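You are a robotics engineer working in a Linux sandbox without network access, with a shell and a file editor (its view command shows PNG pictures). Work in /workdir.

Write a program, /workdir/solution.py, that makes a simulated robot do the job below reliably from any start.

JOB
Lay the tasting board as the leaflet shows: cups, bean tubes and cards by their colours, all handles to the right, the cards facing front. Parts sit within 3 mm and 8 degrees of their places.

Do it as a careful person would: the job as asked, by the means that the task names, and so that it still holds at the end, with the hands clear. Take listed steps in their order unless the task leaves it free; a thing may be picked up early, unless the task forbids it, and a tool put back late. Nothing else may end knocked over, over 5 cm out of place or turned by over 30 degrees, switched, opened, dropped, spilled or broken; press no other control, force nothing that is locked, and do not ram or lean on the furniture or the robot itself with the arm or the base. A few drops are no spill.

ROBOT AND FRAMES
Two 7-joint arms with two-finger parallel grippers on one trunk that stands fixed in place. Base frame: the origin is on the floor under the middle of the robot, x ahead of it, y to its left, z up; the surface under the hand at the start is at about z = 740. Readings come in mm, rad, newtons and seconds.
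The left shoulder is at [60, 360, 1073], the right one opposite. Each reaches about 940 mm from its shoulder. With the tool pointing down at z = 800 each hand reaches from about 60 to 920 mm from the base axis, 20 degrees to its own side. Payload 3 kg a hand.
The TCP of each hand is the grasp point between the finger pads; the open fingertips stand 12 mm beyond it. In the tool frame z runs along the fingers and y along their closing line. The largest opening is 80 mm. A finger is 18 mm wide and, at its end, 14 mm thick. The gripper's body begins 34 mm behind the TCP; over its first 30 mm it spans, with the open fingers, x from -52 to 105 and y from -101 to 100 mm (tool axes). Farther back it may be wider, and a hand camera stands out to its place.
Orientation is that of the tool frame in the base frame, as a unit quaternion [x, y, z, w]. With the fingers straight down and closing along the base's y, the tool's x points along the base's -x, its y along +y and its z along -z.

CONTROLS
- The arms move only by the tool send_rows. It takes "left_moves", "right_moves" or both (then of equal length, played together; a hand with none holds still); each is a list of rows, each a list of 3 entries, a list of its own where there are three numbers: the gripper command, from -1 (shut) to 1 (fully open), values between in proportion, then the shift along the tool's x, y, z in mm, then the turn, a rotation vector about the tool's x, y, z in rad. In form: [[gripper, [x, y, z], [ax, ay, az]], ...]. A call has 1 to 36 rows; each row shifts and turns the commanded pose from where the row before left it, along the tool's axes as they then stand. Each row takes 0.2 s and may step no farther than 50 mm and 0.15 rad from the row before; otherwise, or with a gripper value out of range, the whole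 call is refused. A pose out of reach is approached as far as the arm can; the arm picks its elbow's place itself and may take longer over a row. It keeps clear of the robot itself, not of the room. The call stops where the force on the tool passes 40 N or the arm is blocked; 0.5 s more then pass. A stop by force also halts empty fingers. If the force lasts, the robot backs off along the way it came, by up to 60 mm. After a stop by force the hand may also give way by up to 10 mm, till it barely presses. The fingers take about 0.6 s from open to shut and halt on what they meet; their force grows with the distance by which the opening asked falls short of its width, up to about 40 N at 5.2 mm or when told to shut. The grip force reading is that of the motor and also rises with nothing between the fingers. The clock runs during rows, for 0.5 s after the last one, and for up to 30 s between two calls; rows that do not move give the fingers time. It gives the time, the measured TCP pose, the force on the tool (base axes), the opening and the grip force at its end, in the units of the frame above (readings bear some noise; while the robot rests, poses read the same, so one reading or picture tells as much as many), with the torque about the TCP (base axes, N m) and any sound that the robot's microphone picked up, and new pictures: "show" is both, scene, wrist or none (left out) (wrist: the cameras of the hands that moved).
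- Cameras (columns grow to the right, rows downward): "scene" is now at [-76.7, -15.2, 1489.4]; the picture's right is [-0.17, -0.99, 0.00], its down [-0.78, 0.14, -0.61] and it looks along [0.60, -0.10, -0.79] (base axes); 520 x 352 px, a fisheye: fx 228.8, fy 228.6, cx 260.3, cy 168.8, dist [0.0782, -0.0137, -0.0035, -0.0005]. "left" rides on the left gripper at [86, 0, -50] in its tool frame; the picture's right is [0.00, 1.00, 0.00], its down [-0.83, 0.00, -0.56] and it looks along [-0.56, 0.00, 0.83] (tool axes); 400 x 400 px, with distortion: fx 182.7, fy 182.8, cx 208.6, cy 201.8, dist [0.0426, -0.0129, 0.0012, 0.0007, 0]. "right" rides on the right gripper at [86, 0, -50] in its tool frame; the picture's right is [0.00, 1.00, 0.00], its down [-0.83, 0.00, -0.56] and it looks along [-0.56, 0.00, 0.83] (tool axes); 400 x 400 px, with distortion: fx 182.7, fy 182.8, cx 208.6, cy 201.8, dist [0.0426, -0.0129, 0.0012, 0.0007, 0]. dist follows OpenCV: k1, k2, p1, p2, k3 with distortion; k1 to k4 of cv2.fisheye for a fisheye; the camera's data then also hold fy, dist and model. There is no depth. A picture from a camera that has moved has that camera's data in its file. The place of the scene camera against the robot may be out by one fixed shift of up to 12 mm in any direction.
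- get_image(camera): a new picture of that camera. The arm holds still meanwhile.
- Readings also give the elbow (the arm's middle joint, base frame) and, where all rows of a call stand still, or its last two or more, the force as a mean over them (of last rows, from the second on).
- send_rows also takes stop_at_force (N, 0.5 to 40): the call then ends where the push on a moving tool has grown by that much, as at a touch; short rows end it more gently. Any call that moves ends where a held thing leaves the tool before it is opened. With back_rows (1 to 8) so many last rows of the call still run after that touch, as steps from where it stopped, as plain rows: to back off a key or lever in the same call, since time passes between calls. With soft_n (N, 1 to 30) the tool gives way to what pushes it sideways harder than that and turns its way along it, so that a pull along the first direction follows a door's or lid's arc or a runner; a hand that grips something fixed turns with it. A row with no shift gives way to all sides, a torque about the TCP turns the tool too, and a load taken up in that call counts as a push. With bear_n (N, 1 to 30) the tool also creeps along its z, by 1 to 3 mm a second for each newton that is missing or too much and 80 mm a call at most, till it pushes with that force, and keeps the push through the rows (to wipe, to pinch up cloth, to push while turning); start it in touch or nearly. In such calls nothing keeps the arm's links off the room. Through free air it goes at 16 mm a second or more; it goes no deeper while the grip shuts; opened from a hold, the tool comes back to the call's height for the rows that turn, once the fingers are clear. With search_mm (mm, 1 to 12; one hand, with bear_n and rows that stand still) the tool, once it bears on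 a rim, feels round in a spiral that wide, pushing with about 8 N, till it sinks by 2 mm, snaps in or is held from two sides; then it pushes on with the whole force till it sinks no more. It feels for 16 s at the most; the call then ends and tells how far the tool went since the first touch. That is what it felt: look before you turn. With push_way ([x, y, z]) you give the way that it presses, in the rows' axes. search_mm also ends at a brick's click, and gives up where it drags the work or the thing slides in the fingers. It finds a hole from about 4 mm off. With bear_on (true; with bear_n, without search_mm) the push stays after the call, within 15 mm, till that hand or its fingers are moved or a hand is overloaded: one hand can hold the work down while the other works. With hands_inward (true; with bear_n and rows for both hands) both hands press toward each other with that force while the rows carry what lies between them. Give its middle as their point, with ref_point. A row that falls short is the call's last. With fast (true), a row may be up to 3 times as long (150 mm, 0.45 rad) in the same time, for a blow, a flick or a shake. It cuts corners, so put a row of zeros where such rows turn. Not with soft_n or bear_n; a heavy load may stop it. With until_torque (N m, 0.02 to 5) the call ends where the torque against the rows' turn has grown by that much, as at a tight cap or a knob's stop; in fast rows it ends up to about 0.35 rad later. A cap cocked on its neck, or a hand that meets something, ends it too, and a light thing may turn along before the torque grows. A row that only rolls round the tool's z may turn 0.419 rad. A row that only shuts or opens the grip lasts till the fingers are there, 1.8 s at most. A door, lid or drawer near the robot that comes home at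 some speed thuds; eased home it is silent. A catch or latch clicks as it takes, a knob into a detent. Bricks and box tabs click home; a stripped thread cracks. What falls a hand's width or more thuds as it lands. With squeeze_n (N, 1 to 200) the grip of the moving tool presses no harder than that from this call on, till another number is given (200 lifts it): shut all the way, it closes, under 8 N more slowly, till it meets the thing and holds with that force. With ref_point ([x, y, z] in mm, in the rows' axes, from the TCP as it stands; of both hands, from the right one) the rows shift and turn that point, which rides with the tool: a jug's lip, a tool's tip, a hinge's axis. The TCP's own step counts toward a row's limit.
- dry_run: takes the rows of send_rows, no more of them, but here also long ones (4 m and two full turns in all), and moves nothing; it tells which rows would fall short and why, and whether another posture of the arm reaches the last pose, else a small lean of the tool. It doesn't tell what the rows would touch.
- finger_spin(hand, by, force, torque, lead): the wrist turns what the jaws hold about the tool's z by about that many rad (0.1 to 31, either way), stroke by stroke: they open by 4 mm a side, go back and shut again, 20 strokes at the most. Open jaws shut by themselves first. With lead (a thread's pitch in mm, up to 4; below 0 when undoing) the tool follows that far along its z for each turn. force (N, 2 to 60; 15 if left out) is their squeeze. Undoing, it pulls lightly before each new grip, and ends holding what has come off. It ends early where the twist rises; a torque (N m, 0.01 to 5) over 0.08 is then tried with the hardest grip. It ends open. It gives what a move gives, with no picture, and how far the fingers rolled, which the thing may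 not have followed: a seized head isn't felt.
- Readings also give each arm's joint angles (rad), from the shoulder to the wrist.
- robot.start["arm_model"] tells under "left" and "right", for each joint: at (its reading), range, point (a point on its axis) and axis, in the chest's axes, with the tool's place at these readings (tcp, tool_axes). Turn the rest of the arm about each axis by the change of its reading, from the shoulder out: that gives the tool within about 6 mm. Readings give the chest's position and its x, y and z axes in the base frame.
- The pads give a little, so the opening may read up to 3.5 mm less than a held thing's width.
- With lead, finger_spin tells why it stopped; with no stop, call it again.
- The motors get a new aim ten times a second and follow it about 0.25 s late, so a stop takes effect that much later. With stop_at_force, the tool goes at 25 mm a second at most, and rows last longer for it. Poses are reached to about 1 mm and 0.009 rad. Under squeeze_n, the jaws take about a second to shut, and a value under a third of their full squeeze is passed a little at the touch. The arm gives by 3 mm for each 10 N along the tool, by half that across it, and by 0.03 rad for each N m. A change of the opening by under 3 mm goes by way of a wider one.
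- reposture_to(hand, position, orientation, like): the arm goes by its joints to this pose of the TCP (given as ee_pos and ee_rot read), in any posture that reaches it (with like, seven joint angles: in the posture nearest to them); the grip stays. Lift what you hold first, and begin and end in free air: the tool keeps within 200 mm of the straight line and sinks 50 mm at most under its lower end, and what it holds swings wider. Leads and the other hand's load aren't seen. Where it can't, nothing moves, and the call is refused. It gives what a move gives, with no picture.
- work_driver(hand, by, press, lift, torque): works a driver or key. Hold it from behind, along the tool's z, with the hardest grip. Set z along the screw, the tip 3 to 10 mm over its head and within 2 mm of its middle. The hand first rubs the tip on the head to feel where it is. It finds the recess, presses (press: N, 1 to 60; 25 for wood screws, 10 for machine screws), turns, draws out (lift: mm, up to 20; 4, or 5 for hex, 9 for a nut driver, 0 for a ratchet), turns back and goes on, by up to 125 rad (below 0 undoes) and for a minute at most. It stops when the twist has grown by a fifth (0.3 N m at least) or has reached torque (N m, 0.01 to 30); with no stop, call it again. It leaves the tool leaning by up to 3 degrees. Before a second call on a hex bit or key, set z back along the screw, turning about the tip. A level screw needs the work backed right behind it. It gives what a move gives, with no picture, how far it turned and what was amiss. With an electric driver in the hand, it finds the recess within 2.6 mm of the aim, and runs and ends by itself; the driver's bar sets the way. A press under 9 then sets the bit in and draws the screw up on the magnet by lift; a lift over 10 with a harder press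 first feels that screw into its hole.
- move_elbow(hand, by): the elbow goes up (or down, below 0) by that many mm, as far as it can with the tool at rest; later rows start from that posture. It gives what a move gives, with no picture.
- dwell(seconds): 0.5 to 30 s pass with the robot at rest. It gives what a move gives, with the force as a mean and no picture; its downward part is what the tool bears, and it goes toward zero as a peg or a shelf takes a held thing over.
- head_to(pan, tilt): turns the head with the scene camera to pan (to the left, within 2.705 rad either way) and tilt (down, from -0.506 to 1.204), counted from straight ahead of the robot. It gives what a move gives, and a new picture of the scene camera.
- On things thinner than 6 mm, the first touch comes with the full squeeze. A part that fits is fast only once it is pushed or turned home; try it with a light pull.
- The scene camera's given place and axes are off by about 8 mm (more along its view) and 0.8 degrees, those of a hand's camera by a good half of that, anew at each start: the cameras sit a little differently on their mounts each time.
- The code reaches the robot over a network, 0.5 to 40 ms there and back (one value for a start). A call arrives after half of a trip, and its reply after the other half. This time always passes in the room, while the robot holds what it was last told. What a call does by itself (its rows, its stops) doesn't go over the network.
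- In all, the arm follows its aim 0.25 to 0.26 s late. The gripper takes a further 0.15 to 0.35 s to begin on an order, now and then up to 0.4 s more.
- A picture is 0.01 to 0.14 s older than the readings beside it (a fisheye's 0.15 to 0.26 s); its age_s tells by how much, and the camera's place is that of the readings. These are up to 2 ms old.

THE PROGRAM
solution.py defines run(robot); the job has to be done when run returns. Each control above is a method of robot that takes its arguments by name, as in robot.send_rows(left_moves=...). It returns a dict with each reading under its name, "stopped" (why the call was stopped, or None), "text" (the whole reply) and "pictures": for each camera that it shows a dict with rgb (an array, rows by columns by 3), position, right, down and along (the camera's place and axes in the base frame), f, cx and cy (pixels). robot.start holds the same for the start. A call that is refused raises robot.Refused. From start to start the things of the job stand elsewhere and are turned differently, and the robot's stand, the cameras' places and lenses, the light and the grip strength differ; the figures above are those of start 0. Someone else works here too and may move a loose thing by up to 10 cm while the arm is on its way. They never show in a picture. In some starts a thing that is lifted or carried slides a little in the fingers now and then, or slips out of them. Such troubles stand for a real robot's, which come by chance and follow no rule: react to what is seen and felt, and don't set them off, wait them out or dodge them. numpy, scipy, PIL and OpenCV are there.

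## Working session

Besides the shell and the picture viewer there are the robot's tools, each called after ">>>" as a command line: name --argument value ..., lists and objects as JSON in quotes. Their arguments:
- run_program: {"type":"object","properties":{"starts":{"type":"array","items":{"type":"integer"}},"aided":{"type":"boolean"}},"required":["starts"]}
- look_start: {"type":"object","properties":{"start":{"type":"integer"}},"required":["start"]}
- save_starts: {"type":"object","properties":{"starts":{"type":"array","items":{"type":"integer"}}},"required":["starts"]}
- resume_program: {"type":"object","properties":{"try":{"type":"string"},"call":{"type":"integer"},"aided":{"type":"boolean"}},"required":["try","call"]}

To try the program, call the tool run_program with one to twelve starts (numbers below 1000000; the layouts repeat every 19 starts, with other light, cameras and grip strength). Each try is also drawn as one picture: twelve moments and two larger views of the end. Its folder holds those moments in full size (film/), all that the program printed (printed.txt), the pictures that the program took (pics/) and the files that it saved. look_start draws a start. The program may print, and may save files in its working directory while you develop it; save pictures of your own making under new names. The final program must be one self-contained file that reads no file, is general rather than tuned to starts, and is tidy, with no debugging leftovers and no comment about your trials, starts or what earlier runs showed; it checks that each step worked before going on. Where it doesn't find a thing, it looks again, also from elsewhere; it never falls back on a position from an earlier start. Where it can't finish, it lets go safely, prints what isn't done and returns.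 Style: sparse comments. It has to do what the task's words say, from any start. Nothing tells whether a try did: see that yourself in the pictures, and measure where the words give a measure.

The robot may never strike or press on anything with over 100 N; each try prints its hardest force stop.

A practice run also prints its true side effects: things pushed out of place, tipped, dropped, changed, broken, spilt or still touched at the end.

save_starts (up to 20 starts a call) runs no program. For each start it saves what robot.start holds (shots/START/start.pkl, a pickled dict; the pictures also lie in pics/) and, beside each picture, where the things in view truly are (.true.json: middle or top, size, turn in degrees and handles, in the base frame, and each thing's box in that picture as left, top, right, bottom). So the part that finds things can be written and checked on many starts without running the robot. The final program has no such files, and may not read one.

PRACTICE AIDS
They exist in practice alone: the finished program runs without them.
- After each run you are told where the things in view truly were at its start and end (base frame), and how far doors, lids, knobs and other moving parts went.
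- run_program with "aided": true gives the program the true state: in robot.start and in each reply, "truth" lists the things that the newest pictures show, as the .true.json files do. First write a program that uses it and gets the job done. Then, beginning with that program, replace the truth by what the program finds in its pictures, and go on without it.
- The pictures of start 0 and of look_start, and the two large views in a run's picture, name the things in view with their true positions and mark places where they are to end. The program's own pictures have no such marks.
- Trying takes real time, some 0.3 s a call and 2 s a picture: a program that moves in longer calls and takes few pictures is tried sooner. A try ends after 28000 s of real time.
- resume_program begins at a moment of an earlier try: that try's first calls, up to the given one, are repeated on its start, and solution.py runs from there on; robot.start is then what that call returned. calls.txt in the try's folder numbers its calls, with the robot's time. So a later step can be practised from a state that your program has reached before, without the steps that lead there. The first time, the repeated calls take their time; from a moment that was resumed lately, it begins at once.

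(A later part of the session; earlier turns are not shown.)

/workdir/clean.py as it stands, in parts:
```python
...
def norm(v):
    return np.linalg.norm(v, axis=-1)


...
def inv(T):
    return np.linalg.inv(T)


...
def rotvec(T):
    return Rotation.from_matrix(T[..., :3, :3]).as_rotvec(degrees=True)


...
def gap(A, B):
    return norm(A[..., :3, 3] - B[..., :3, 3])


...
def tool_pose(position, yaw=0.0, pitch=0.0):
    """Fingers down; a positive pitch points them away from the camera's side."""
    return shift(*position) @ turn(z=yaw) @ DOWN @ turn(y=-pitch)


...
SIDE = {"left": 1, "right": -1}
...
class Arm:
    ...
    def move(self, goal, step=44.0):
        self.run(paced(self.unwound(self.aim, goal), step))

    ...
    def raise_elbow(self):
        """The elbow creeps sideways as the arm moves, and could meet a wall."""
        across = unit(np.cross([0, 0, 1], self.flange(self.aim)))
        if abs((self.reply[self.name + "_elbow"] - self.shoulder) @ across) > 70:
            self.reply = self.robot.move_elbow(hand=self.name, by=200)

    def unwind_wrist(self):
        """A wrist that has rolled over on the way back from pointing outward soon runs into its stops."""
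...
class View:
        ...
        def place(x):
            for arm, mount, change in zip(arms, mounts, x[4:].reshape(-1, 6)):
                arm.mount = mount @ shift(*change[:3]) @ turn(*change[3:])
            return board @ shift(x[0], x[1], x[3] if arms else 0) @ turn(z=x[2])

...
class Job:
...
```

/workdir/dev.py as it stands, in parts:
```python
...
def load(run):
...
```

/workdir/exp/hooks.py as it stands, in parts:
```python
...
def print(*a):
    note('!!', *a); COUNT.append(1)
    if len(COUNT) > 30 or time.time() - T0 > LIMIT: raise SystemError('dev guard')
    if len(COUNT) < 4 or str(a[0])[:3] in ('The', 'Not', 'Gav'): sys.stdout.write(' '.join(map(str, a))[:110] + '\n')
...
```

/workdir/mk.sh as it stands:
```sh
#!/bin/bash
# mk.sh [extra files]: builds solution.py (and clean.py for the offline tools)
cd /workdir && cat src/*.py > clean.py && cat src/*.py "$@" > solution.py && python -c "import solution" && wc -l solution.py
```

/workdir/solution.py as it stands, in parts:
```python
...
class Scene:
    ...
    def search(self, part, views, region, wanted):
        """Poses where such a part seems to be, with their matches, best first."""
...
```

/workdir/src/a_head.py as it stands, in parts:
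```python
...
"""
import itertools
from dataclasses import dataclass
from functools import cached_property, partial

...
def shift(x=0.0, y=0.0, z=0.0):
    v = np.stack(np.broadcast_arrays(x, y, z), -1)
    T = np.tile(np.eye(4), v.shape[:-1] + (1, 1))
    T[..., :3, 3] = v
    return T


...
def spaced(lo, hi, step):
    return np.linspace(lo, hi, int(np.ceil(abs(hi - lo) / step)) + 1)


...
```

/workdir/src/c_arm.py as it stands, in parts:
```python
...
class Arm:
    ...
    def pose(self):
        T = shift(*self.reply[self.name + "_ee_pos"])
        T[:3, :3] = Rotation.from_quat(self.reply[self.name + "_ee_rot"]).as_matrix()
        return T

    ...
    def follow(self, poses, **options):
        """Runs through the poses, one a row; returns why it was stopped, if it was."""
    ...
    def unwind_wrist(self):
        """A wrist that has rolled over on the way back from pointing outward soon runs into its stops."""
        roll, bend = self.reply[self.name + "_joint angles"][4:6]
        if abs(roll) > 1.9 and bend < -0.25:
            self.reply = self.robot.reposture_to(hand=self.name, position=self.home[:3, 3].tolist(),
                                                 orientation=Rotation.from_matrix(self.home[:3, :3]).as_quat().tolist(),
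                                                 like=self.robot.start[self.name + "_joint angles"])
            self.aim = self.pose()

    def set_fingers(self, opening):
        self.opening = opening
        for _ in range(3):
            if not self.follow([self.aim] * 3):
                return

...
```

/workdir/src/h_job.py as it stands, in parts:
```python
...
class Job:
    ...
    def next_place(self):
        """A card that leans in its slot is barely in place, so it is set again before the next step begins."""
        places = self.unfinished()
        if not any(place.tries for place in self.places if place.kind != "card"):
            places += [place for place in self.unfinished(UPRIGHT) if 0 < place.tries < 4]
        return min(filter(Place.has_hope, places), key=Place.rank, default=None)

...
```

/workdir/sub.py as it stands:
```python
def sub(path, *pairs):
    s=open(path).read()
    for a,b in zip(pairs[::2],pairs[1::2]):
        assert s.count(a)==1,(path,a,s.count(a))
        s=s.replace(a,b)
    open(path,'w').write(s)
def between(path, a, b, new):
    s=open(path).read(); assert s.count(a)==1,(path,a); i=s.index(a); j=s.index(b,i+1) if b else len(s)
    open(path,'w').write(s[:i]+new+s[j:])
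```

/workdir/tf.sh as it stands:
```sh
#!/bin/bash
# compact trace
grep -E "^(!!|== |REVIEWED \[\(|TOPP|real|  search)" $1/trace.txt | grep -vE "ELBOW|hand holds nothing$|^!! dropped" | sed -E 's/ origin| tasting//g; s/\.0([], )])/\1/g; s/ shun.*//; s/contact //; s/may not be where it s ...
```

>>> run_program --starts '[69,70,72,74,76,79,84,85]' --aided true

```text
start 69: the program ran to its end; ended at 804 s after 526 calls; force stops 1, the hardest at 40 N; side effects: none; picture: runs/038_start69/film.png
truly, at the start (base frame, mm): tasting board middle [513.0, 4.0, 752.0], turned -84.0 degrees; red origin card middle [528.0, -272.0, 779.0], turned -87.0 degrees; red bean tube middle [642.0, -345.0, 791.0], turned -87.0 degrees; small water glass middle [788.0, 359.0, 762.0], turned -83.0 degrees; red tasting cup middle [610.0, 394.0, 774.0], turned -70.0 degrees; tasting spoon middle [422.0, -416.0, 759.0], turned 3.0 degrees; green origin card middle [648.0, -266.0, 779.0], turned -87.0 degrees; green bean tube middle [432.0, -356.0, 791.0], turned -87.0 degrees; small water glass middle [470.0, 581.0, 776.0], turned -165.0 degrees; green tasting cup middle [421.0, 393.0, 774.0], turned -105.0 degrees; tasting spoon middle [540.0, -410.0, 759.0], turned 3.0 degrees; blue origin card middle [408.0, -278.0, 779.0], turned -87.0 degrees; blue bean tube middle [537.0, -351.0, 791.0], turned -87.0 degrees; small water glass middle [610.0, 286.0, 784.0], turned -74.0 degrees; blue tasting cup middle [520.0, 395.0, 774.0], turned -55.0 degrees; tasting spoon middle [658.0, -404.0, 759.0], turned 3.0 degrees
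truly, at the end (base frame, mm): tasting board middle [513.0, 4.0, 752.0], turned -84.0 degrees; red origin card middle [581.0, 148.0, 781.0], turned -84.0 degrees; red bean tube middle [642.0, -345.0, 791.0], turned -87.0 degrees; small water glass middle [788.0, 359.0, 762.0], turned -83.0 degrees; red tasting cup middle [610.0, 394.0, 774.0], turned -70.0 degrees; tasting spoon middle [422.0, -416.0, 759.0], turned 3.0 degrees; green origin card middle [589.0, 39.0, 781.0], turned -84.0 degrees; green bean tube middle [432.0, -356.0, 791.0], turned -87.0 degrees; small water glass middle [470.0, 581.0, 776.0], turned -165.0 degrees; green tasting cup middle [421.0, 393.0, 774.0], turned -105.0 degrees; tasting spoon middle [540.0, -410.0, 759.0], turned 3.0 degrees; blue origin card middle [602.0, -68.0, 781.0], turned -84.0 degrees; blue bean tube middle [537.0, -351.0, 791.0], turned -87.0 degrees; small water glass middle [610.0, 286.0, 784.0], turned -74.0 degrees; blue tasting cup middle [520.0, 395.0, 774.0], turned -55.0 degrees; tasting spoon middle [658.0, -403.0, 759.0], turned 3.0 degrees
the right hand holds nothing
dropped
the red card may not be where it should be
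The board is laid.

start 70: the program ran to its end; ended at 1086 s after 778 calls; force stops 1, the hardest at 40 N; side effects: none; picture: runs/038_start70/film.png
truly, at the start (base frame, mm): tasting board middle [530.0, 118.0, 752.0], turned 98.0 degrees; red origin card middle [475.0, -164.0, 779.0], turned -93.0 degrees; red bean tube middle [581.0, -248.0, 791.0], turned -93.0 degrees; small water glass middle [334.0, 236.0, 776.0], turned -109.0 degrees; red tasting cup middle [560.0, 494.0, 774.0], turned -70.0 degrees; tasting spoon middle [356.0, -297.0, 759.0], turned -3.0 degrees; green origin card middle [595.0, -170.0, 779.0], turned -93.0 degrees; green bean tube middle [371.0, -239.0, 791.0], turned -93.0 degrees; small water glass middle [719.0, 493.0, 776.0], turned -139.0 degrees; green tasting cup middle [371.0, 493.0, 774.0], turned -105.0 degrees; tasting spoon middle [473.0, -302.0, 759.0], turned -3.0 degrees; blue origin card middle [355.0, -159.0, 779.0], turned -93.0 degrees; blue bean tube middle [476.0, -243.0, 791.0], turned -93.0 degrees; small water glass middle [343.0, 76.0, 776.0], turned 118.0 degrees; blue tasting cup middle [470.0, 495.0, 774.0], turned -55.0 degrees; tasting spoon middle [591.0, -308.0, 759.0], turned -3.0 degrees
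truly, at the end (base frame, mm): tasting board middle [530.0, 119.0, 752.0], turned 98.0 degrees; red origin card middle [464.0, -28.0, 781.0], turned 98.0 degrees; red bean tube middle [581.0, -248.0, 791.0], turned -93.0 degrees; small water glass middle [334.0, 236.0, 776.0], turned -109.0 degrees; red tasting cup middle [560.0, 494.0, 774.0], turned -70.0 degrees; tasting spoon middle [356.0, -297.0, 759.0], turned -3.0 degrees; green origin card middle [453.0, 81.0, 781.0], turned 98.0 degrees; green bean tube middle [371.0, -239.0, 791.0], turned -93.0 degrees; small water glass middle [719.0, 493.0, 776.0], turned -139.0 degrees; green tasting cup middle [371.0, 493.0, 774.0], turned -105.0 degrees; tasting spoon middle [474.0, -302.0, 759.0], turned -3.0 degrees; blue origin card middle [438.0, 188.0, 781.0], turned 98.0 degrees; blue bean tube middle [476.0, -243.0, 791.0], turned -93.0 degrees; small water glass middle [343.0, 76.0, 776.0], turned 118.0 degrees; blue tasting cup middle [470.0, 495.0, 774.0], turned -55.0 degrees; tasting spoon middle [591.0, -308.0, 759.0], turned -3.0 degrees
the right hand holds nothing
dropped
the left hand holds nothing
The board is laid.

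start 72: the program ran to its end; ended at 495 s after 336 calls; force stops 0; side effects: none; picture: runs/038_start72/film.png
truly, at the start (base frame, mm): tasting board middle [623.0, -90.0, 752.0], turned 99.0 degrees; red origin card middle [608.0, -363.0, 779.0], turned -90.0 degrees; red bean tube middle [719.0, -442.0, 791.0], turned -90.0 degrees; small water glass middle [435.0, 179.0, 784.0], turned 59.0 degrees; red tasting cup middle [665.0, 308.0, 774.0], turned -73.0 degrees; tasting spoon middle [496.0, -501.0, 759.0], turned 0.0 degrees; green origin card middle [728.0, -363.0, 779.0], turned -90.0 degrees; green bean tube middle [509.0, -442.0, 791.0], turned -90.0 degrees; small water glass middle [555.0, 211.0, 784.0], turned -93.0 degrees; green tasting cup middle [476.0, 317.0, 774.0], turned -108.0 degrees; tasting spoon middle [614.0, -501.0, 759.0], turned 0.0 degrees; blue origin card middle [488.0, -363.0, 779.0], turned -90.0 degrees; blue bean tube middle [614.0, -442.0, 791.0], turned -90.0 degrees; small water glass middle [637.0, 208.0, 784.0], turned -93.0 degrees; blue tasting cup middle [575.0, 313.0, 774.0], turned -58.0 degrees; tasting spoon middle [732.0, -501.0, 759.0], turned 0.0 degrees
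truly, at the end (base frame, mm): tasting board middle [623.0, -90.0, 752.0], turned 99.0 degrees; red origin card middle [564.0, -237.0, 781.0], turned 99.0 degrees; red bean tube middle [718.0, -442.0, 791.0], turned -90.0 degrees; small water glass middle [435.0, 179.0, 784.0], turned 59.0 degrees; red tasting cup middle [665.0, 308.0, 774.0], turned -73.0 degrees; tasting spoon middle [496.0, -501.0, 759.0], turned 0.0 degrees; green origin card middle [547.0, -130.0, 781.0], turned 99.0 degrees; green bean tube middle [508.0, -442.0, 791.0], turned -90.0 degrees; small water glass middle [555.0, 211.0, 784.0], turned -93.0 degrees; green tasting cup middle [476.0, 317.0, 774.0], turned -108.0 degrees; tasting spoon middle [614.0, -501.0, 759.0], turned 0.0 degrees; blue origin card middle [529.0, -23.0, 781.0], turned 99.0 degrees; blue bean tube middle [613.0, -442.0, 791.0], turned -90.0 degrees; small water glass middle [637.0, 208.0, 784.0], turned -93.0 degrees; blue tasting cup middle [575.0, 313.0, 774.0], turned -58.0 degrees; tasting spoon middle [732.0, -501.0, 759.0], turned 0.0 degrees
the right hand holds nothing
dropped
the red card may not be where it should be
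The board is laid.

start 74: the program ran to its end; ended at 584 s after 404 calls; force stops 0; side effects: none; picture: runs/038_start74/film.png
truly, at the start (base frame, mm): tasting board middle [616.0, -28.0, 752.0], turned -86.0 degrees; red origin card middle [587.0, -325.0, 779.0], turned -87.0 degrees; red bean tube middle [720.0, -414.0, 791.0], turned -71.0 degrees; small water glass middle [419.0, 156.0, 776.0], turned -84.0 degrees; red tasting cup middle [662.0, 370.0, 774.0], turned -66.0 degrees; tasting spoon middle [481.0, -468.0, 759.0], turned 3.0 degrees; green origin card middle [706.0, -318.0, 779.0], turned -87.0 degrees; green bean tube middle [491.0, -409.0, 791.0], turned -87.0 degrees; small water glass middle [560.0, 275.0, 784.0], turned -47.0 degrees; green tasting cup middle [456.0, 356.0, 774.0], turned -100.0 degrees; tasting spoon middle [599.0, -462.0, 759.0], turned 3.0 degrees; blue origin card middle [467.0, -331.0, 779.0], turned -87.0 degrees; blue bean tube middle [596.0, -403.0, 791.0], turned -87.0 degrees; small water glass middle [444.0, 81.0, 776.0], turned 72.0 degrees; blue tasting cup middle [554.0, 366.0, 774.0], turned -50.0 degrees; tasting spoon middle [717.0, -456.0, 759.0], turned 3.0 degrees
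truly, at the end (base frame, mm): tasting board middle [616.0, -28.0, 752.0], turned -86.0 degrees; red origin card middle [688.0, 112.0, 781.0], turned -86.0 degrees; red bean tube middle [718.0, -414.0, 791.0], turned -71.0 degrees; small water glass middle [419.0, 156.0, 776.0], turned -84.0 degrees; red tasting cup middle [662.0, 370.0, 774.0], turned -66.0 degrees; tasting spoon middle [480.0, -469.0, 759.0], turned 3.0 degrees; green origin card middle [695.0, 5.0, 781.0], turned -86.0 degrees; green bean tube middle [490.0, -409.0, 791.0], turned -87.0 degrees; small water glass middle [560.0, 275.0, 784.0], turned -47.0 degrees; green tasting cup middle [456.0, 356.0, 774.0], turned -100.0 degrees; tasting spoon middle [597.0, -462.0, 759.0], turned 3.0 degrees; blue origin card middle [703.0, -102.0, 781.0], turned -86.0 degrees; blue bean tube middle [594.0, -403.0, 791.0], turned -87.0 degrees; small water glass middle [444.0, 81.0, 776.0], turned 72.0 degrees; blue tasting cup middle [554.0, 366.0, 774.0], turned -50.0 degrees; tasting spoon middle [715.0, -456.0, 759.0], turned 3.0 degrees
the right hand holds nothing
dropped
the right hand holds nothing
The board is laid.

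start 76: the program ran to its end; ended at 765 s after 513 calls; force stops 0; side effects: none; picture: runs/038_start76/film.png
truly, at the start (base frame, mm): tasting board middle [592.0, -52.0, 752.0], turned -89.0 degrees; red origin card middle [590.0, -316.0, 779.0], turned -90.0 degrees; red bean tube middle [700.0, -395.0, 791.0], turned -90.0 degrees; small water glass middle [622.0, 220.0, 784.0], turned 174.0 degrees; red tasting cup middle [683.0, 354.0, 774.0], turned 35.0 degrees; tasting spoon middle [477.0, -454.0, 759.0], turned 0.0 degrees; green origin card middle [710.0, -316.0, 779.0], turned -90.0 degrees; green bean tube middle [490.0, -395.0, 791.0], turned -90.0 degrees; small water glass middle [698.0, 260.0, 784.0], turned -35.0 degrees; green tasting cup middle [471.0, 371.0, 774.0], turned -108.0 degrees; tasting spoon middle [595.0, -454.0, 759.0], turned 0.0 degrees; blue origin card middle [470.0, -316.0, 779.0], turned -90.0 degrees; blue bean tube middle [595.0, -395.0, 791.0], turned -90.0 degrees; small water glass middle [436.0, 152.0, 776.0], turned -162.0 degrees; blue tasting cup middle [570.0, 368.0, 774.0], turned -58.0 degrees; tasting spoon middle [713.0, -454.0, 759.0], turned 0.0 degrees
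truly, at the end (base frame, mm): tasting board middle [592.0, -52.0, 752.0], turned -89.0 degrees; red origin card middle [671.0, 84.0, 781.0], turned -89.0 degrees; red bean tube middle [700.0, -395.0, 791.0], turned -90.0 degrees; small water glass middle [622.0, 220.0, 784.0], turned 174.0 degrees; red tasting cup middle [683.0, 354.0, 774.0], turned 35.0 degrees; tasting spoon middle [477.0, -454.0, 759.0], turned 0.0 degrees; green origin card middle [673.0, -22.0, 781.0], turned -89.0 degrees; green bean tube middle [490.0, -395.0, 791.0], turned -90.0 degrees; small water glass middle [698.0, 260.0, 784.0], turned -35.0 degrees; green tasting cup middle [471.0, 371.0, 774.0], turned -108.0 degrees; tasting spoon middle [595.0, -454.0, 759.0], turned 0.0 degrees; blue origin card middle [675.0, -130.0, 781.0], turned -89.0 degrees; blue bean tube middle [595.0, -395.0, 791.0], turned -90.0 degrees; small water glass middle [436.0, 152.0, 776.0], turned -162.0 degrees; blue tasting cup middle [570.0, 368.0, 774.0], turned -58.0 degrees; tasting spoon middle [713.0, -454.0, 759.0], turned 0.0 degrees
the right hand holds nothing
dropped
the right hand holds nothing
The board is laid.

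start 79: the program ran to its end; ended at 784 s after 525 calls; force stops 0; side effects: none; picture: runs/038_start79/film.png
truly, at the start (base frame, mm): tasting board middle [591.0, 111.0, 752.0], turned -93.0 degrees; red origin card middle [575.0, -171.0, 779.0], turned -87.0 degrees; red bean tube middle [690.0, -243.0, 791.0], turned -87.0 degrees; small water glass middle [429.0, 253.0, 776.0], turned 164.0 degrees; red tasting cup middle [662.0, 493.0, 774.0], turned -69.0 degrees; tasting spoon middle [471.0, -315.0, 759.0], turned 3.0 degrees; green origin card middle [695.0, -164.0, 779.0], turned -87.0 degrees; green bean tube middle [480.0, -256.0, 791.0], turned -87.0 degrees; small water glass middle [695.0, 375.0, 784.0], turned 64.0 degrees; green tasting cup middle [472.0, 489.0, 774.0], turned -104.0 degrees; tasting spoon middle [589.0, -308.0, 759.0], turned 3.0 degrees; blue origin card middle [456.0, -178.0, 779.0], turned -87.0 degrees; blue bean tube middle [585.0, -250.0, 791.0], turned -87.0 degrees; small water glass middle [438.0, 382.0, 784.0], turned 109.0 degrees; blue tasting cup middle [572.0, 492.0, 774.0], turned -54.0 degrees; tasting spoon middle [706.0, -301.0, 759.0], turned 3.0 degrees
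truly, at the end (base frame, mm): tasting board middle [591.0, 111.0, 752.0], turned -93.0 degrees; red origin card middle [679.0, 243.0, 781.0], turned -93.0 degrees; red bean tube middle [690.0, -243.0, 791.0], turned -87.0 degrees; small water glass middle [429.0, 253.0, 776.0], turned 164.0 degrees; red tasting cup middle [662.0, 493.0, 774.0], turned -69.0 degrees; tasting spoon middle [471.0, -315.0, 759.0], turned 3.0 degrees; green origin card middle [674.0, 136.0, 781.0], turned -92.0 degrees; green bean tube middle [480.0, -256.0, 791.0], turned -87.0 degrees; small water glass middle [695.0, 375.0, 784.0], turned 64.0 degrees; green tasting cup middle [472.0, 489.0, 774.0], turned -104.0 degrees; tasting spoon middle [589.0, -308.0, 759.0], turned 3.0 degrees; blue origin card middle [670.0, 28.0, 781.0], turned -93.0 degrees; blue bean tube middle [585.0, -250.0, 791.0], turned -87.0 degrees; small water glass middle [438.0, 382.0, 784.0], turned 109.0 degrees; blue tasting cup middle [572.0, 492.0, 774.0], turned -54.0 degrees; tasting spoon middle [706.0, -301.0, 759.0], turned 3.0 degrees
the left hand holds nothing
dropped
the right hand holds nothing
The board is laid.

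start 84: the program ran to its end; ended at 1192 s after 830 calls; force stops 1, the hardest at 40 N; side effects: none; picture: runs/038_start84/film.png
truly, at the start (base frame, mm): tasting board middle [494.0, -56.0, 752.0], turned -90.0 degrees; red origin card middle [490.0, -316.0, 779.0], turned -90.0 degrees; red bean tube middle [580.0, -412.0, 791.0], turned -126.0 degrees; small water glass middle [408.0, 230.0, 784.0], turned -35.0 degrees; red tasting cup middle [546.0, 352.0, 774.0], turned -68.0 degrees; tasting spoon middle [377.0, -454.0, 759.0], turned 0.0 degrees; green origin card middle [610.0, -316.0, 779.0], turned -90.0 degrees; green bean tube middle [390.0, -395.0, 791.0], turned -90.0 degrees; small water glass middle [337.0, -90.0, 776.0], turned 173.0 degrees; green tasting cup middle [357.0, 344.0, 774.0], turned -103.0 degrees; tasting spoon middle [495.0, -454.0, 759.0], turned 0.0 degrees; blue origin card middle [370.0, -316.0, 779.0], turned -90.0 degrees; blue bean tube middle [495.0, -395.0, 791.0], turned -90.0 degrees; small water glass middle [719.0, 215.0, 776.0], turned -127.0 degrees; blue tasting cup middle [456.0, 350.0, 774.0], turned -53.0 degrees; tasting spoon middle [613.0, -454.0, 759.0], turned 0.0 degrees
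truly, at the end (base frame, mm): tasting board middle [494.0, -56.0, 752.0], turned -90.0 degrees; red origin card middle [576.0, 80.0, 781.0], turned -90.0 degrees; red bean tube middle [580.0, -412.0, 791.0], turned -126.0 degrees; small water glass middle [408.0, 230.0, 784.0], turned -35.0 degrees; red tasting cup middle [546.0, 352.0, 774.0], turned -68.0 degrees; tasting spoon middle [377.0, -454.0, 759.0], turned 0.0 degrees; green origin card middle [576.0, -28.0, 781.0], turned -90.0 degrees; green bean tube middle [390.0, -395.0, 791.0], turned -90.0 degrees; small water glass middle [337.0, -90.0, 776.0], turned 173.0 degrees; green tasting cup middle [357.0, 344.0, 774.0], turned -103.0 degrees; tasting spoon middle [495.0, -454.0, 759.0], turned 0.0 degrees; blue origin card middle [576.0, -135.0, 781.0], turned -90.0 degrees; blue bean tube middle [495.0, -395.0, 791.0], turned -90.0 degrees; small water glass middle [719.0, 215.0, 776.0], turned -127.0 degrees; blue tasting cup middle [456.0, 350.0, 774.0], turned -53.0 degrees; tasting spoon middle [613.0, -454.0, 759.0], turned 0.0 degrees
the right hand holds nothing
dropped
the right hand holds nothing
The board is laid.

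start 85: the program ran to its end; ended at 691 s after 494 calls; force stops 0; side effects: none; picture: runs/038_start85/film.png
truly, at the start (base frame, mm): tasting board middle [481.0, -7.0, 752.0], turned -90.0 degrees; red origin card middle [490.0, -266.0, 779.0], turned -90.0 degrees; red bean tube middle [600.0, -345.0, 791.0], turned -90.0 degrees; small water glass middle [309.0, 294.0, 784.0], turned 57.0 degrees; red tasting cup middle [534.0, 402.0, 774.0], turned -70.0 degrees; tasting spoon middle [377.0, -404.0, 759.0], turned 0.0 degrees; green origin card middle [610.0, -266.0, 779.0], turned -90.0 degrees; green bean tube middle [390.0, -345.0, 791.0], turned -90.0 degrees; small water glass middle [318.0, 146.0, 776.0], turned -6.0 degrees; green tasting cup middle [345.0, 403.0, 774.0], turned -105.0 degrees; tasting spoon middle [495.0, -404.0, 759.0], turned 0.0 degrees; blue origin card middle [370.0, -266.0, 779.0], turned -90.0 degrees; blue bean tube middle [495.0, -345.0, 791.0], turned -90.0 degrees; small water glass middle [694.0, 282.0, 776.0], turned -170.0 degrees; blue tasting cup middle [444.0, 403.0, 774.0], turned -55.0 degrees; tasting spoon middle [613.0, -404.0, 759.0], turned 0.0 degrees
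truly, at the end (base frame, mm): tasting board middle [481.0, -7.0, 752.0], turned -90.0 degrees; red origin card middle [562.0, 129.0, 781.0], turned -90.0 degrees; red bean tube middle [600.0, -345.0, 791.0], turned -90.0 degrees; small water glass middle [309.0, 294.0, 784.0], turned 57.0 degrees; red tasting cup middle [534.0, 402.0, 774.0], turned -70.0 degrees; tasting spoon middle [377.0, -404.0, 759.0], turned 0.0 degrees; green origin card middle [562.0, 21.0, 781.0], turned -90.0 degrees; green bean tube middle [390.0, -345.0, 791.0], turned -90.0 degrees; small water glass middle [318.0, 146.0, 776.0], turned -6.0 degrees; green tasting cup middle [345.0, 403.0, 774.0], turned -105.0 degrees; tasting spoon middle [495.0, -404.0, 759.0], turned 0.0 degrees; blue origin card middle [562.0, -88.0, 781.0], turned -90.0 degrees; blue bean tube middle [495.0, -345.0, 791.0], turned -90.0 degrees; small water glass middle [694.0, 282.0, 776.0], turned -170.0 degrees; blue tasting cup middle [444.0, 403.0, 774.0], turned -55.0 degrees; tasting spoon middle [613.0, -404.0, 759.0], turned 0.0 degrees
the right hand holds nothing
dropped
the right hand holds nothing
The board is laid.
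```

```bash
cd /workdir && export OMP_NUM_THREADS=1 && rm -rf runs/038_*/pics && cat ev.py && python ev.py runs/038_* ; grep -h FORCE runs/038_*/trace.txt | cut -c1-330; grep -c . runs/038_*/trace.txt; grep -h "^real" runs/038_*/trace.txt
```

```text
# final deviations from the truth in the last pictures
from dev import *
for run in sys.argv[1:]:
    run=run.replace('runs/','').strip('/'); L=pickle.load(open(f'runs/{run}/log.pkl','rb')); P=[l for l in L if 'pic' in l][-6:]; parts=[]
    for l in P[::-1]:
        for n in truth_parts(l['truth']):
            if not any(o.kind==n.kind and gap(o.pose,n.pose)<8 for o in parts): parts.append(n)
    tb=[t for l in P for t in l['truth'] if t['name']=='tasting board'][-1]; sc=Scene(); sc.board=shift(*tb['centre'])@shift(z=12)@turn(z=heading(P[-1]['board'])); w=[]
    for p in sorted(parts,key=lambda p:ORDER.index(p.kind)):
        d=min((deviation(p.kind,p.pose,sc.seat(p.kind,c)) for c in COLUMNS if p.colour in(None,c)))
        w.append(f"{p.kind[:2]}{d[0]:.1f}"+(f"/{d[1]:.0f}" if d[1]>2 else '')+(f"t{p.tilt}" if p.tilt>1 else ''))
    print(run,len(parts),*w)
038_start69 16 ca0.6 ca3.0t6 ca0.7 tu472.4 tu379.5 tu251.0 gl326.7t87 gl421.0 gl147.4 di370.8 cu299.2/14 cu371.3/21 cu477.3/29 sp332.1/87 sp342.6/87 sp389.5/87
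038_start70 16 ca3.0t6 ca0.8 ca0.6 tu264.5 tu376.9 tu465.2 gl171.4 gl392.6 gl164.8 di228.9 cu520.5/168 cu457.3/157 cu319.4/153 sp403.8/101 sp338.1/101 sp306.8/101
038_start72 16 ca0.6 ca0.8 ca1.0 tu263.6 tu357.6 tu455.4 gl263.0 gl250.2 gl251.1 di215.9 cu541.7/172 cu481.4/153 cu341.3/157 sp312.9/99 sp290.5/99 sp373.2/99
038_start74 15 ca1.5 ca1.1 ca0.5 tu502.2 tu413.7 tu275.9 gl217.5 gl161.7 gl197.8 di310.8 cu282.6/20 cu380.9/14 cu479.2/36 sp353.5/89 sp386.6/89
038_start76 15 ca1.6 ca1.1 ca0.9t2 tu458.3 tu367.9 tu237.1 gl113.8 gl172.4 gl190.0 cu286.9/124 cu406.5/19 cu502.7/31 sp322.2/89 sp333.0/89 sp381.9/89
038_start79 16 ca0.2 ca0.7 ca0.9 tu465.0 tu391.9 tu253.7 gl200.1 gl126.8 gl222.0 di382.5 cu266.5/24 cu360.6/11 cu461.2/39 sp351.3/96 sp354.3/96 sp393.9/96
038_start84 16 ca0.0 ca0.0 ca1.0 tu467.4 tu364.5 tu232.8 gl172.9 gl189.0 gl225.8 di299.1 cu288.1/22 cu387.6/13 cu487.7/37 sp319.5/90 sp330.0/90 sp379.0/90
038_start85 15 ca1.3 ca1.1 ca1.2 tu454.7 tu359.0 tu230.5 gl247.9 gl193.9 gl225.3 cu289.5/20 cu396.8/15 cu491.8/35 sp317.7/90 sp333.0/90 sp385.6/90
!!FORCE 291 send_rows set_fingers take ['stops so far: 1, the hardest at 40 N'] stopped in row 1 (right hand): the force on the tool passed its limit at 40 N (the readings are from after the stop); the commanded pose is now the measured one [([342.9, 400.2, 1330.6], [-0.3, -0.1, -0.4]), ([545.3, -160.4, 776.3], [0.5, 0.3, 1.9])]
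!!FORCE 566 send_rows feel_down new ['stops so far: 1, the hardest at 40 N'] stopped in row 10 (left hand): the force on the tool passed its limit at 40 N (the readings are from after the stop); the commanded pose is now the measured one [([433.4, 144.6, 776.7], [-0.1, 0.0, -0.9]), ([341.9, -402.8, 1327.6], [0.7, -0.6, 0.4])]
!!FORCE 605 send_rows feel_down new ['stops so far: 1, the hardest at 40 N'] stopped in row 5 (right hand): the force on the tool passed its limit at 40 N (the readings are from after the stop); the commanded pose is now the measured one [([338.9, 401.0, 1328.4], [0.1, 0.2, 0.6]), ([437.4, -247.4, 776.3], [-1.8, -0.4, 2.5])]
runs/038_start69/trace.txt:215
runs/038_start70/trace.txt:354
runs/038_start72/trace.txt:127
runs/038_start74/trace.txt:176
runs/038_start76/trace.txt:190
runs/038_start79/trace.txt:196
runs/038_start84/trace.txt:302
runs/038_start85/trace.txt:205
real 563 rss 211 132
real 773 rss 230 167
real 335 rss 186 85
real 428 rss 188 88
real 545 rss 210 129
real 562 rss 206 119
real 862 rss 255 221
real 513 rss 205 119
```

```bash
cd /workdir && ./tf.sh runs/038_start69 150
```

```text
== plan 5 red card right [0, 0, 56] tilt 0.6 0 cost 2.7 seat [580.1, 147.2, 750.1] 0
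!!DROP red card 5 [542.6, -184.6, 803.8]
  search red card [(141, 580, -225, 749, 90), (55, 580, -244, 747, 9)] 47 s
REVIEWED [('red card', [580, -256, 749], 180, 90)]
== plan 36 red card right [-6, 0, 31] tilt 0 0 cost 4.7 HALT [446.2, -2.8, 765.1] 90
REVIEWED [('red card', [580, -256, 749], 180, 90)]
!! the red card ?
== plan 60 red card right [-6, 0, 31] tilt 0 0 cost 4.7 HALT [446.2, -2.8, 765.1] 90
REVIEWED [('red card', [580, -256, 749], 180, 90)]
!! the red card ?
== plan 83 red card right [-6, 0, 31] tilt 0 0 cost 4.7 HALT [446.2, -2.8, 765.1] 90
REVIEWED [('red card', [580, -256, 749], 180, 90)]
!! the red card ?
== plan 107 green card right [0, 0, 56] tilt 0.2 0 cost 2 seat [590.7, 39.7, 750.1] 0
!!DROP green card 33 [601.2, 9.1, 804.6]
  search green card [(162, 538, 12, 765, 89)] 16 s
REVIEWED [('green card', [570, 13, 765], -88, 90)]
== plan 137 green card left [-0, 0, 32] tilt 0 0 cost 3.8 HALT [442.3, 37.1, 765.1] 90
REVIEWED [('green card', [412, 34, 765], 96, 90)]
== plan 170 green card left [0, 0, 56] tilt 45 45 cost 2.9 seat [590.7, 39.7, 750.1] 0
REVIEWED [('green card', [592, 40, 781], 96, 180)]
== plan 209 green card left [0, 0, 6] tilt 44.3 45 cost 4.2 HALT [577.6, 10.2, 765.1] 90
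REVIEWED [('green card', [610, 15, 765], 96, 90)]
== plan 250 blue card right [0, 0, 56] tilt 0.2 0 cost 1.7 seat [601.4, -67.8, 750.1] 0
!!DROP blue card 67 [511.9, -168.6, 804.4]
  search blue card [(158, 515, -168, 765, 89), (98, 595, -164, 765, 89), (50, 533, -167, 762, 6)] 10 s
REVIEWED [('blue card', [547, -166, 765], -87, 90)]
== plan 282 blue card right [-6, 0, 31] tilt 0 0 cost 3.6 HALT [463.1, -162.9, 765.1] 90
!!FORCE 291 send_rows set_fingers take ['stops so far: 1, the hardest at 40 N'] stopped in row 1 (right hand): the force on the tool passed its limit 
REVIEWED [('blue card', [467, -193, 765], -174, 90)]
== plan 315 blue card right [0, 0, 56] tilt 30 60 cost 7.8 seat [601.4, -67.8, 750.1] 0
REVIEWED [('green card', [610, 15, 765], 96, 90)]
== plan 355 red card right [-6, 0, 31] tilt 0 0 cost 3.9 HALT [560.1, -153.3, 765.1] 90
REVIEWED [('red card', [564, -184, 765], -175, 90)]
== plan 388 red card right [0, 0, 56] tilt 30 60 cost 7.4 seat [580.1, 147.2, 750.1] 0
== plan 431 green card left [0, 0, 56] tilt 30 30 cost 3.9 HALT [442.3, 37.1, 765.1] 90
REVIEWED [('green card', [412, 34, 765], -85, 90)]
== plan 466 green card left [0, 0, 56] tilt 45 45 cost 2.9 seat [590.7, 39.7, 750.1] 0
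!! the green card ?
!! The board is laid.
real 563 rss 211 132
```

```bash
cd /workdir && grep -c reposture runs/038_*/calls.txt; grep -n -B2 -A3 reposture runs/038_*/calls.txt | cut -c1-220 | head -30; grep -h ELBOW runs/038_*/trace.txt | cut -c1-200 | head; grep -h "  off" runs/038_*/trace.txt | head
```

```text
runs/038_start69/calls.txt:0
runs/038_start70/calls.txt:0
runs/038_start72/calls.txt:0
runs/038_start74/calls.txt:0
runs/038_start76/calls.txt:0
runs/038_start79/calls.txt:0
runs/038_start84/calls.txt:0
runs/038_start85/calls.txt:0
   off left [0.3, -0.8, 2.5] [0.2, 0.1, -0.0]
   off left [-2.8, -0.3, 0.6] [0.0, -0.2, 0.2]
   off left [-2.1, 1.3, 0.7] [0.1, 0.1, -0.1]
   off left [-0.7, 1.0, 2.6] [0.1, 0.0, -0.1]
   off left [0.9, -1.5, 1.8] [-0.1, 0.2, 0.1]
   off left [0.5, 1.6, -2.6] [-0.1, 0.2, 0.1]
   off left [2.7, 0.4, 0.7] [-0.3, 0.5, 0.1]
   off right [2.3, -1.0, 1.2] [-0.1, -0.2, -0.5]
   off right [2.1, -0.7, 1.6] [0.0, -0.1, -0.4]
   off right [0.9, 0.4, 2.7] [0.0, -0.2, -0.4]
```

```bash
cd /workdir && ./tf.sh runs/038_start84 140 | cut -c1-140 | head -90
```

```text
== plan 4 red card right [0, 0, 56] tilt 0.6 0 cost 2.5 seat [576.6, 80, 750.2] 0
!!DROP red card 5 [543.1, -120.4, 882.3]
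  search red card [(81, 525, -113, 765, 89)] 43 s
  search glass [(54, 435, -293, 759, 87), (42, 414, -256, 783, 87), (40, 507, -287, 767, 87)] 23 s
== plan 66 red card right [0, 0, 25] tilt 0 0 cost 4 HALT [428.6, 64, 765.2] 90
  search glass [(61, 408, 229, 748, 0), (56, 526, 85, 773, 87), (50, 317, 208, 762, 87), (47, 513, -58, 783, 87), (38, 357, 65, 783, 87)] 7 
REVIEWED [('red card', [397, 64, 765], -90, 90)]
== plan 115 red card left [0, 0, 56] tilt 55 35 cost 4.2 seat [576.6, 80, 750.2] 0
== plan 161 green card right [0, 0, 56] tilt 14.9 15 cost 1.3 seat [576.6, -28, 750.2] 0
!!DROP green card 50 [605.6, -256, 804.6]
  search green card [(164, 617, -180, 756, 89), (47, 581, -209, 741, 89)] 7 s
REVIEWED [('green card', [616, -211, 756], 180, 90)]
== plan 191 green card right [-6, 0, 31] tilt 29.7 0 cost 2.6 HALT [559.6, -217, 765.2] 90
REVIEWED [('green card', [559, -248, 765], -180, 90)]
== plan 224 green card right [6, 0, 31] tilt 0 0 cost 1 HALT [559.6, -217, 765.2] 90
REVIEWED [('green card', [559, -249, 765], -180, 90)]
== plan 257 green card right [6, 0, 31] tilt 0 0 cost 1 HALT [559.6, -217, 765.2] 90
REVIEWED [('green card', [559, -248, 765], 180, 90)]
== plan 286 blue card right [0, 0, 56] tilt 0.2 0 cost 2.4 seat [576.6, -136, 750.2] 0
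!!DROP blue card 84 [570.2, -141.3, 805.9]
  search blue card [(149, 505, -140, 765, 89)] 8 s
REVIEWED [('green card', [559, -248, 765], 180, 90), ('blue card', [536, -140, 765], -90, 90)]
== plan 314 blue card right [1, 0, 31] tilt 0 0 cost 3.6 HALT [462.1, -217, 765.2] 90
REVIEWED [('green card', [559, -248, 765], 180, 90), ('blue card', [462, -249, 765], 180, 90)]
== plan 344 blue card right [0, 0, 56] tilt 30 60 cost 9.2 seat [576.6, -136, 750.2] 0
REVIEWED [('green card', [559, -248, 765], 180, 90), ('blue card', [578, -137, 781], -90, 174)]
== plan 380 blue card right [0, 0, 56] tilt 3.5 0 cost 0.5 seat [576.6, -136, 750.2] 0
REVIEWED [('green card', [559, -248, 765], 180, 90), ('blue card', [576, -136, 781], 90, 180)]
== plan 414 green card right [-0, 0, 32] tilt 0 0 cost 3.6 HALT [429.6, -217, 765.2] 90
REVIEWED [('green card', [429, -248, 765], -180, 90)]
== plan 447 green card right [0, 0, 56] tilt 30 60 cost 7.8 seat [576.6, -28, 750.2] 0
REVIEWED [('green card', [579, -28, 781], -90, 174), ('blue card', [576, -136, 781], 90, 180)]
== plan 484 green card right [0, 0, 56] tilt 6.7 0 cost 0.5 seat [576.6, -28, 750.2] 0
REVIEWED [('green card', [576, -29, 781], 90, 180), ('blue card', [576, -136, 781], 90, 180)]
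== plan 517 green card right [0, 0, 6] tilt 38.9 50 cost 8 HALT [560.6, -16, 765.2] 90
REVIEWED [('green card', [591, -16, 765], 90, 90), ('blue card', [576, -136, 781], 90, 180)]
== plan 553 blue card right [0, 0, 6] tilt 39.2 50 cost 7.1 HALT [559.6, -217, 765.2] 90
REVIEWED [('blue card', [560, -249, 765], 0, 90)]
== plan 590 blue card right [6, 0, 31] tilt 0 0 cost 3.4 HALT [429.6, -217, 765.2] 90
!!FORCE 605 send_rows feel_down new ['stops so far: 1, the hardest at 40 N'] stopped in row 5 (right hand): the force on the tool passed its
REVIEWED [('blue card', [429, -247, 765], 0, 90)]
== plan 621 blue card right [0, 0, 56] tilt 30 60 cost 8.1 seat [576.6, -136, 750.2] 0
REVIEWED [('green card', [591, -16, 765], 90, 90)]
== plan 663 blue card right [0, 0, 56] tilt 0.9 0 cost 0.5 seat [576.6, -136, 750.2] 0
REVIEWED [('green card', [591, -16, 765], 90, 90)]
== plan 699 green card right [1, 0, 31] tilt 0 0 cost 4.1 HALT [527.1, -217, 765.2] 90
REVIEWED [('green card', [526, -248, 765], 0, 90)]
== plan 731 green card right [0, 0, 56] tilt 30 60 cost 8.3 seat [576.6, -28, 750.2] 0
== plan 767 green card right [0, 0, 56] tilt 0.2 0 cost 0.5 seat [576.6, -28, 750.2] 0
!! The board is laid.
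real 862 rss 255 221
```

```bash
cd /workdir && export OMP_NUM_THREADS=1 && python - <<'E'
import pickle,glob,numpy as np
for f in sorted(glob.glob('runs/03[3-8]*/elb.pkl')):
    E=pickle.load(open(f,'rb')); hit=[(e[0],e[1],e[3],np.round(e[9][4:6],2).tolist(),e[5][:3,3].round().tolist()) for e in E if abs(e[9][4])>1.9 and e[9][5]<-0.25]
    if hit: print(f,len(hit),hit[:6])
E
head -5 runs/037_start72/calls.txt | cut -c1-150
```

```text
runs/037_start72/elb.pkl 22 [(1092, 'right', True, [-2.44, -0.58], [627.0, -244.0, 848.0]), (1094, 'right', True, [-2.84, -0.57], [627.0, -253.0, 848.0]), (1095, 'right', True, [-2.56, -0.54], [627.0, -254.0, 810.0]), (1096, 'right', False, [-2.56, -0.55], [628.0, -254.0, 810.0]), (1097, 'right', False, [-2.65, -0.57], [628.0, -254.0, 835.0]), (1098, 'right', False, [-2.85, -0.58], [628.0, -255.0, 850.0])]
1 4.9 s send_rows
2 7.2 s send_rows
3 9.4 s send_rows
4 11.6 s send_rows
5 11.8 s dry_run
```

```bash
cd /workdir && export OMP_NUM_THREADS=1 && cat > e1.py <<'E'
from sub import *
between('src/c_arm.py','''        if abs(roll) > 1.9 and bend < -0.25:''','''    def set_fingers''',
'''        if abs(roll) > 1.9 and bend < -0.25:
            self.follow(list(shift(z=spaced(20, 160, 20)) @ self.aim))
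            with suppress(self.robot.Refused):
                self.reply = self.robot.reposture_to(hand=self.name, position=self.home[:3, 3].tolist(),
                                                     orientation=Rotation.from_matrix(self.home[:3, :3]).as_quat().tolist(),
                                                     like=self.robot.start[self.name + "_joint angles"])
                self.aim = self.pose()

''')
sub('src/a_head.py','import itertools\n','import itertools\nfrom contextlib import suppress\n')
sub('src/h_job.py','if 0 < place.tries < 4]','if 0 < place.tries < 12]')
E
python e1.py && python - <<'E'
import pickle,numpy as np
from scipy.spatial.transform import Rotation
E=pickle.load(open('runs/037_start72/elb.pkl','rb'))
for e in E:
    if 1098<=e[0]<=1103: print(e[0],e[1],e[3],e[9],e[5][:3,3].round(),Rotation.from_matrix(e[5][:3,:3]).as_quat().round(4))
E
```

```text
1098 right False [0.661, 0.761, -0.56, 1.625, -2.85, -0.578, 0.466] [ 628. -255.  850.] [ 0.9651 -0.197   0.169   0.034 ]
```

```bash
cd /workdir && cat > exp/wrist.py <<'E'

def run(robot):
    job = Job(robot); arm = job.arms[1]
    for a in job.arms: a.move(a.home)
    arm.reply = robot.reposture_to(hand='right', position=[628, -255, 950], orientation=[0.9651, -0.197, 0.169, 0.034], like=[0.661, 0.761, -0.56, 1.625, -2.85, -0.578, 0.466]); arm.aim = arm.pose()
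    arm.move(shift(z=-60) @ arm.aim)
    def tell(w): print(w, arm.reply['right_joint angles'], arm.pose()[:3, 3].round(), round(gap(arm.pose(), arm.aim), 1), norm(rotvec(inv(arm.pose()) @ arm.aim)).round(2), arm.reply['right_elbow'], arm.reply['clock'], arm.reply['stopped'])
    tell('flipped'); arm.unwind_wrist(); tell('unwound'); print(arm.reply['text'][:300])
    for T in (tool_pose((500, -200, 1000), 30, 10), arm.home):
        arm.move(T); tell('moved')
E
./mk.sh exp/wrist.py
```

```text
1929 solution.py
```

>>> run_program --starts '[72]' --aided true

```text
start 72: the program ran to its end; ended at 23 s after 6 calls; force stops 0; side effects: none; picture: runs/039_start72/film.png
truly, at the start (base frame, mm): tasting board middle [623.0, -90.0, 752.0], turned 99.0 degrees; red origin card middle [608.0, -363.0, 779.0], turned -90.0 degrees; red bean tube middle [719.0, -442.0, 791.0], turned -90.0 degrees; small water glass middle [435.0, 179.0, 784.0], turned 59.0 degrees; red tasting cup middle [665.0, 308.0, 774.0], turned -73.0 degrees; tasting spoon middle [496.0, -501.0, 759.0], turned 0.0 degrees; green origin card middle [728.0, -363.0, 779.0], turned -90.0 degrees; green bean tube middle [509.0, -442.0, 791.0], turned -90.0 degrees; small water glass middle [555.0, 211.0, 784.0], turned -93.0 degrees; green tasting cup middle [476.0, 317.0, 774.0], turned -108.0 degrees; tasting spoon middle [614.0, -501.0, 759.0], turned 0.0 degrees; blue origin card middle [488.0, -363.0, 779.0], turned -90.0 degrees; blue bean tube middle [614.0, -442.0, 791.0], turned -90.0 degrees; small water glass middle [637.0, 208.0, 784.0], turned -93.0 degrees; blue tasting cup middle [575.0, 313.0, 774.0], turned -58.0 degrees; tasting spoon middle [732.0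, -501.0, 759.0], turned 0.0 degrees
truly, at the end (base frame, mm): tasting board middle [623.0, -90.0, 752.0], turned 99.0 degrees; red origin card middle [608.0, -363.0, 779.0], turned -90.0 degrees; red bean tube middle [719.0, -442.0, 791.0], turned -90.0 degrees; small water glass middle [435.0, 179.0, 784.0], turned 59.0 degrees; red tasting cup middle [665.0, 308.0, 774.0], turned -73.0 degrees; tasting spoon middle [496.0, -501.0, 759.0], turned 0.0 degrees; green origin card middle [728.0, -363.0, 779.0], turned -90.0 degrees; green bean tube middle [509.0, -442.0, 791.0], turned -90.0 degrees; small water glass middle [555.0, 211.0, 784.0], turned -93.0 degrees; green tasting cup middle [476.0, 317.0, 774.0], turned -108.0 degrees; tasting spoon middle [614.0, -501.0, 759.0], turned 0.0 degrees; blue origin card middle [488.0, -363.0, 779.0], turned -90.0 degrees; blue bean tube middle [614.0, -442.0, 791.0], turned -90.0 degrees; small water glass middle [637.0, 208.0, 784.0], turned -93.0 degrees; blue tasting cup middle [575.0, 313.0, 774.0], turned -58.0 degrees; tasting spoon middle [732.0, -501.0, 759.0], turned 0.0 degrees
flipped [2.046, -1.173, -1.693, 2.196, -1.674, 1.22, -1.583] [ 627. -255.  890.] 1.1 0.0 [266.0, -583.2, 1187.0] 14.8 None
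unwound [2.046, -1.173, -1.693, 2.196, -1.674, 1.22, -1.583] [ 627. -255.  890.] 1.1 0.0 [266.0, -583.2, 1187.0] 14.8 None
clock: 14.8
left_ee_pos: [341.2, 400.6, 1329.7]
left_ee_rot: [0.0, 1.0, 0.0, 0.0]
left_force: [0.2, 0.1, 0.1]
left_moment: [0.03, 0.03, 0.0]
left_width: 80.0
left_finger_force: 0.0
left_joint angles: [0.159, -0.766, -0.157, 2.065, -0.112, 1.834, 0.016]
left_elbow: [-95.0, 398.8, 1353.6]
right_ee_pos
moved [1.777, -1.042, -1.321, 2.456, -1.148, 1.169, 0.595] [ 501. -200. 1000.] 1.0 0.16 [191.6, -600.3, 1250.4] 20.0 None
moved [1.253, -1.101, -0.525, 2.002, -0.548, 2.112, 0.689] [ 342. -399. 1330.] 2.0 0.27 [19.6, -611.3, 1280.9] 23.1 None
```

```bash
cd /workdir && sed -n 1096,1103p runs/037_start72/calls.txt | cut -c1-150; cat > exp/wrist.py <<'E'

class Rb:
    def __init__(s, r):
        s.r = r; s.start = dict(r.start); s.start.setdefault('arm_model', {n: {'point': [[60, 360 * SIDE[n], 0]]} for n in SIDE})
    def __getattr__(s, n): return getattr(s.r, n)
def run(robot):
    robot = Rb(robot); arm = Arm(robot, 'right'); arm.reply = dict(arm.reply); robot.start['right_joint angles'] = [0.101, -0.367, 0.093, 2.505, 0.038, 1.002, 0.168]
    def tell(w): print(w, arm.reply['right_joint angles'], arm.pose()[:3, 3].round(), round(gap(arm.pose(), arm.aim), 1), norm(rotvec(inv(arm.pose()) @ arm.aim)).round(2), arm.reply['right_elbow'], arm.reply['clock'], arm.reply['stopped'])
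    tell('flipped'); arm.unwind_wrist(); tell('unwound')
    for T in (tool_pose((500, -200, 1000), 30, 10), arm.home):
        arm.raise_elbow(); arm.move(T); tell('moved')
E
./mk.sh exp/wrist.py
```

```text
1096 1461.6 s send_rows
1097 1463.6 s send_rows
1098 1464.5 s send_rows
1099 1464.6 s dry_run
1100 1464.6 s dry_run
1101 1464.7 s dry_run
1102 1464.7 s dry_run
1103 1464.8 s dry_run
1930 solution.py
```

>>> resume_program --try "037_start72" --call 1098 --aided true

```text
start 72: the program ran to its end; ended at 1480 s after 4 calls; force stops 1, the hardest at 40 N; side effects: none; picture: runs/040_start72/film.png
truly, at the start (base frame, mm): tasting board middle [623.0, -90.0, 752.0], turned 99.0 degrees; red origin card middle [608.0, -363.0, 779.0], turned -90.0 degrees; red bean tube middle [719.0, -442.0, 791.0], turned -90.0 degrees; small water glass middle [435.0, 179.0, 784.0], turned 59.0 degrees; red tasting cup middle [665.0, 308.0, 774.0], turned -73.0 degrees; tasting spoon middle [496.0, -501.0, 759.0], turned 0.0 degrees; green origin card middle [728.0, -363.0, 779.0], turned -90.0 degrees; green bean tube middle [509.0, -442.0, 791.0], turned -90.0 degrees; small water glass middle [555.0, 211.0, 784.0], turned -93.0 degrees; green tasting cup middle [476.0, 317.0, 774.0], turned -108.0 degrees; tasting spoon middle [614.0, -501.0, 759.0], turned 0.0 degrees; blue origin card middle [488.0, -363.0, 779.0], turned -90.0 degrees; blue bean tube middle [614.0, -442.0, 791.0], turned -90.0 degrees; small water glass middle [637.0, 208.0, 784.0], turned -93.0 degrees; blue tasting cup middle [575.0, 313.0, 774.0], turned -58.0 degrees; tasting spoon middle [732.0, -501.0, 759.0], turned 0.0 degrees
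truly, at the end (base frame, mm): tasting board middle [623.0, -90.0, 752.0], turned 99.0 degrees; red origin card middle [523.0, -245.0, 756.0], turned 99.0 degrees; red bean tube middle [719.0, -444.0, 791.0], turned -90.0 degrees; small water glass middle [435.0, 179.0, 784.0], turned 59.0 degrees; red tasting cup middle [665.0, 308.0, 774.0], turned -73.0 degrees; tasting spoon middle [496.0, -504.0, 759.0], turned 0.0 degrees; green origin card middle [619.0, -321.0, 763.0], turned -172.0 degrees; green bean tube middle [509.0, -445.0, 791.0], turned -90.0 degrees; small water glass middle [555.0, 211.0, 784.0], turned -93.0 degrees; green tasting cup middle [476.0, 317.0, 774.0], turned -108.0 degrees; tasting spoon middle [614.0, -503.0, 759.0], turned 0.0 degrees; blue origin card middle [529.0, -23.0, 781.0], turned -81.0 degrees; blue bean tube middle [614.0, -445.0, 791.0], turned -90.0 degrees; small water glass middle [637.0, 208.0, 784.0], turned -93.0 degrees; blue tasting cup middle [575.0, 313.0, 774.0], turned -58.0 degrees; tasting spoon middle [732.0, -503.0, 759.0], turned 0.0 degrees
flipped [0.564, 0.81, -0.482, 1.597, -2.848, -0.572, 0.503] [ 627. -269.  819.] 0.0 0.0 [316.2, -245.3, 1237.1] 1467.7 None
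unwound [-0.147, -0.752, 0.003, 2.066, 0.003, 1.827, -0.143] [ 340. -400. 1330.] 0.0 0.0 [-93.4, -337.6, 1360.7] 1473.5 None
moved [0.103, -0.22, 0.244, 2.56, 0.143, 0.63, -0.29] [ 499. -201.  999.] 1.7 0.3 [66.6, -340.2, 1399.1] 1476.6 None
moved [-0.143, -0.752, 0.0, 2.068, 0.002, 1.826, -0.141] [ 340. -400. 1330.] 0.4 0.1 [-94.4, -336.2, 1361.4] 1479.8 None
```

```bash
cd /workdir && export OMP_NUM_THREADS=1 && ./mk.sh && python - <<'E'
import ast,re,collections
s=open('solution.py').read(); t=ast.parse(s)
names=[]
for n in ast.walk(t):
    if isinstance(n,(ast.FunctionDef,ast.ClassDef)): names.append(n.name)
for n in t.body:
    if isinstance(n,ast.Assign):
        for x in ast.walk(n.targets[0]):
            if isinstance(x,ast.Name): names.append(x.id)
    if isinstance(n,(ast.Import,ast.ImportFrom)): names+=[a.asname or a.name for a in n.names]
print([n for n in names if len(re.findall(r'\b'+re.escape(n)+r'\b',s))<2])
L=s.split('\n'); print(max(map(len,L)),sum(len(l)>120 for l in L),sum(len(l)>130 for l in L))
print([ (i+1,l.strip()) for i,l in enumerate(L) if re.search(r'open\(|pickle|truth|time\.',l)])
E
grep -n "#" solution.py | grep -v "# ----" | wc -l
```

```text
1919 solution.py
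['__str__']
139 49 9
[]
39
```

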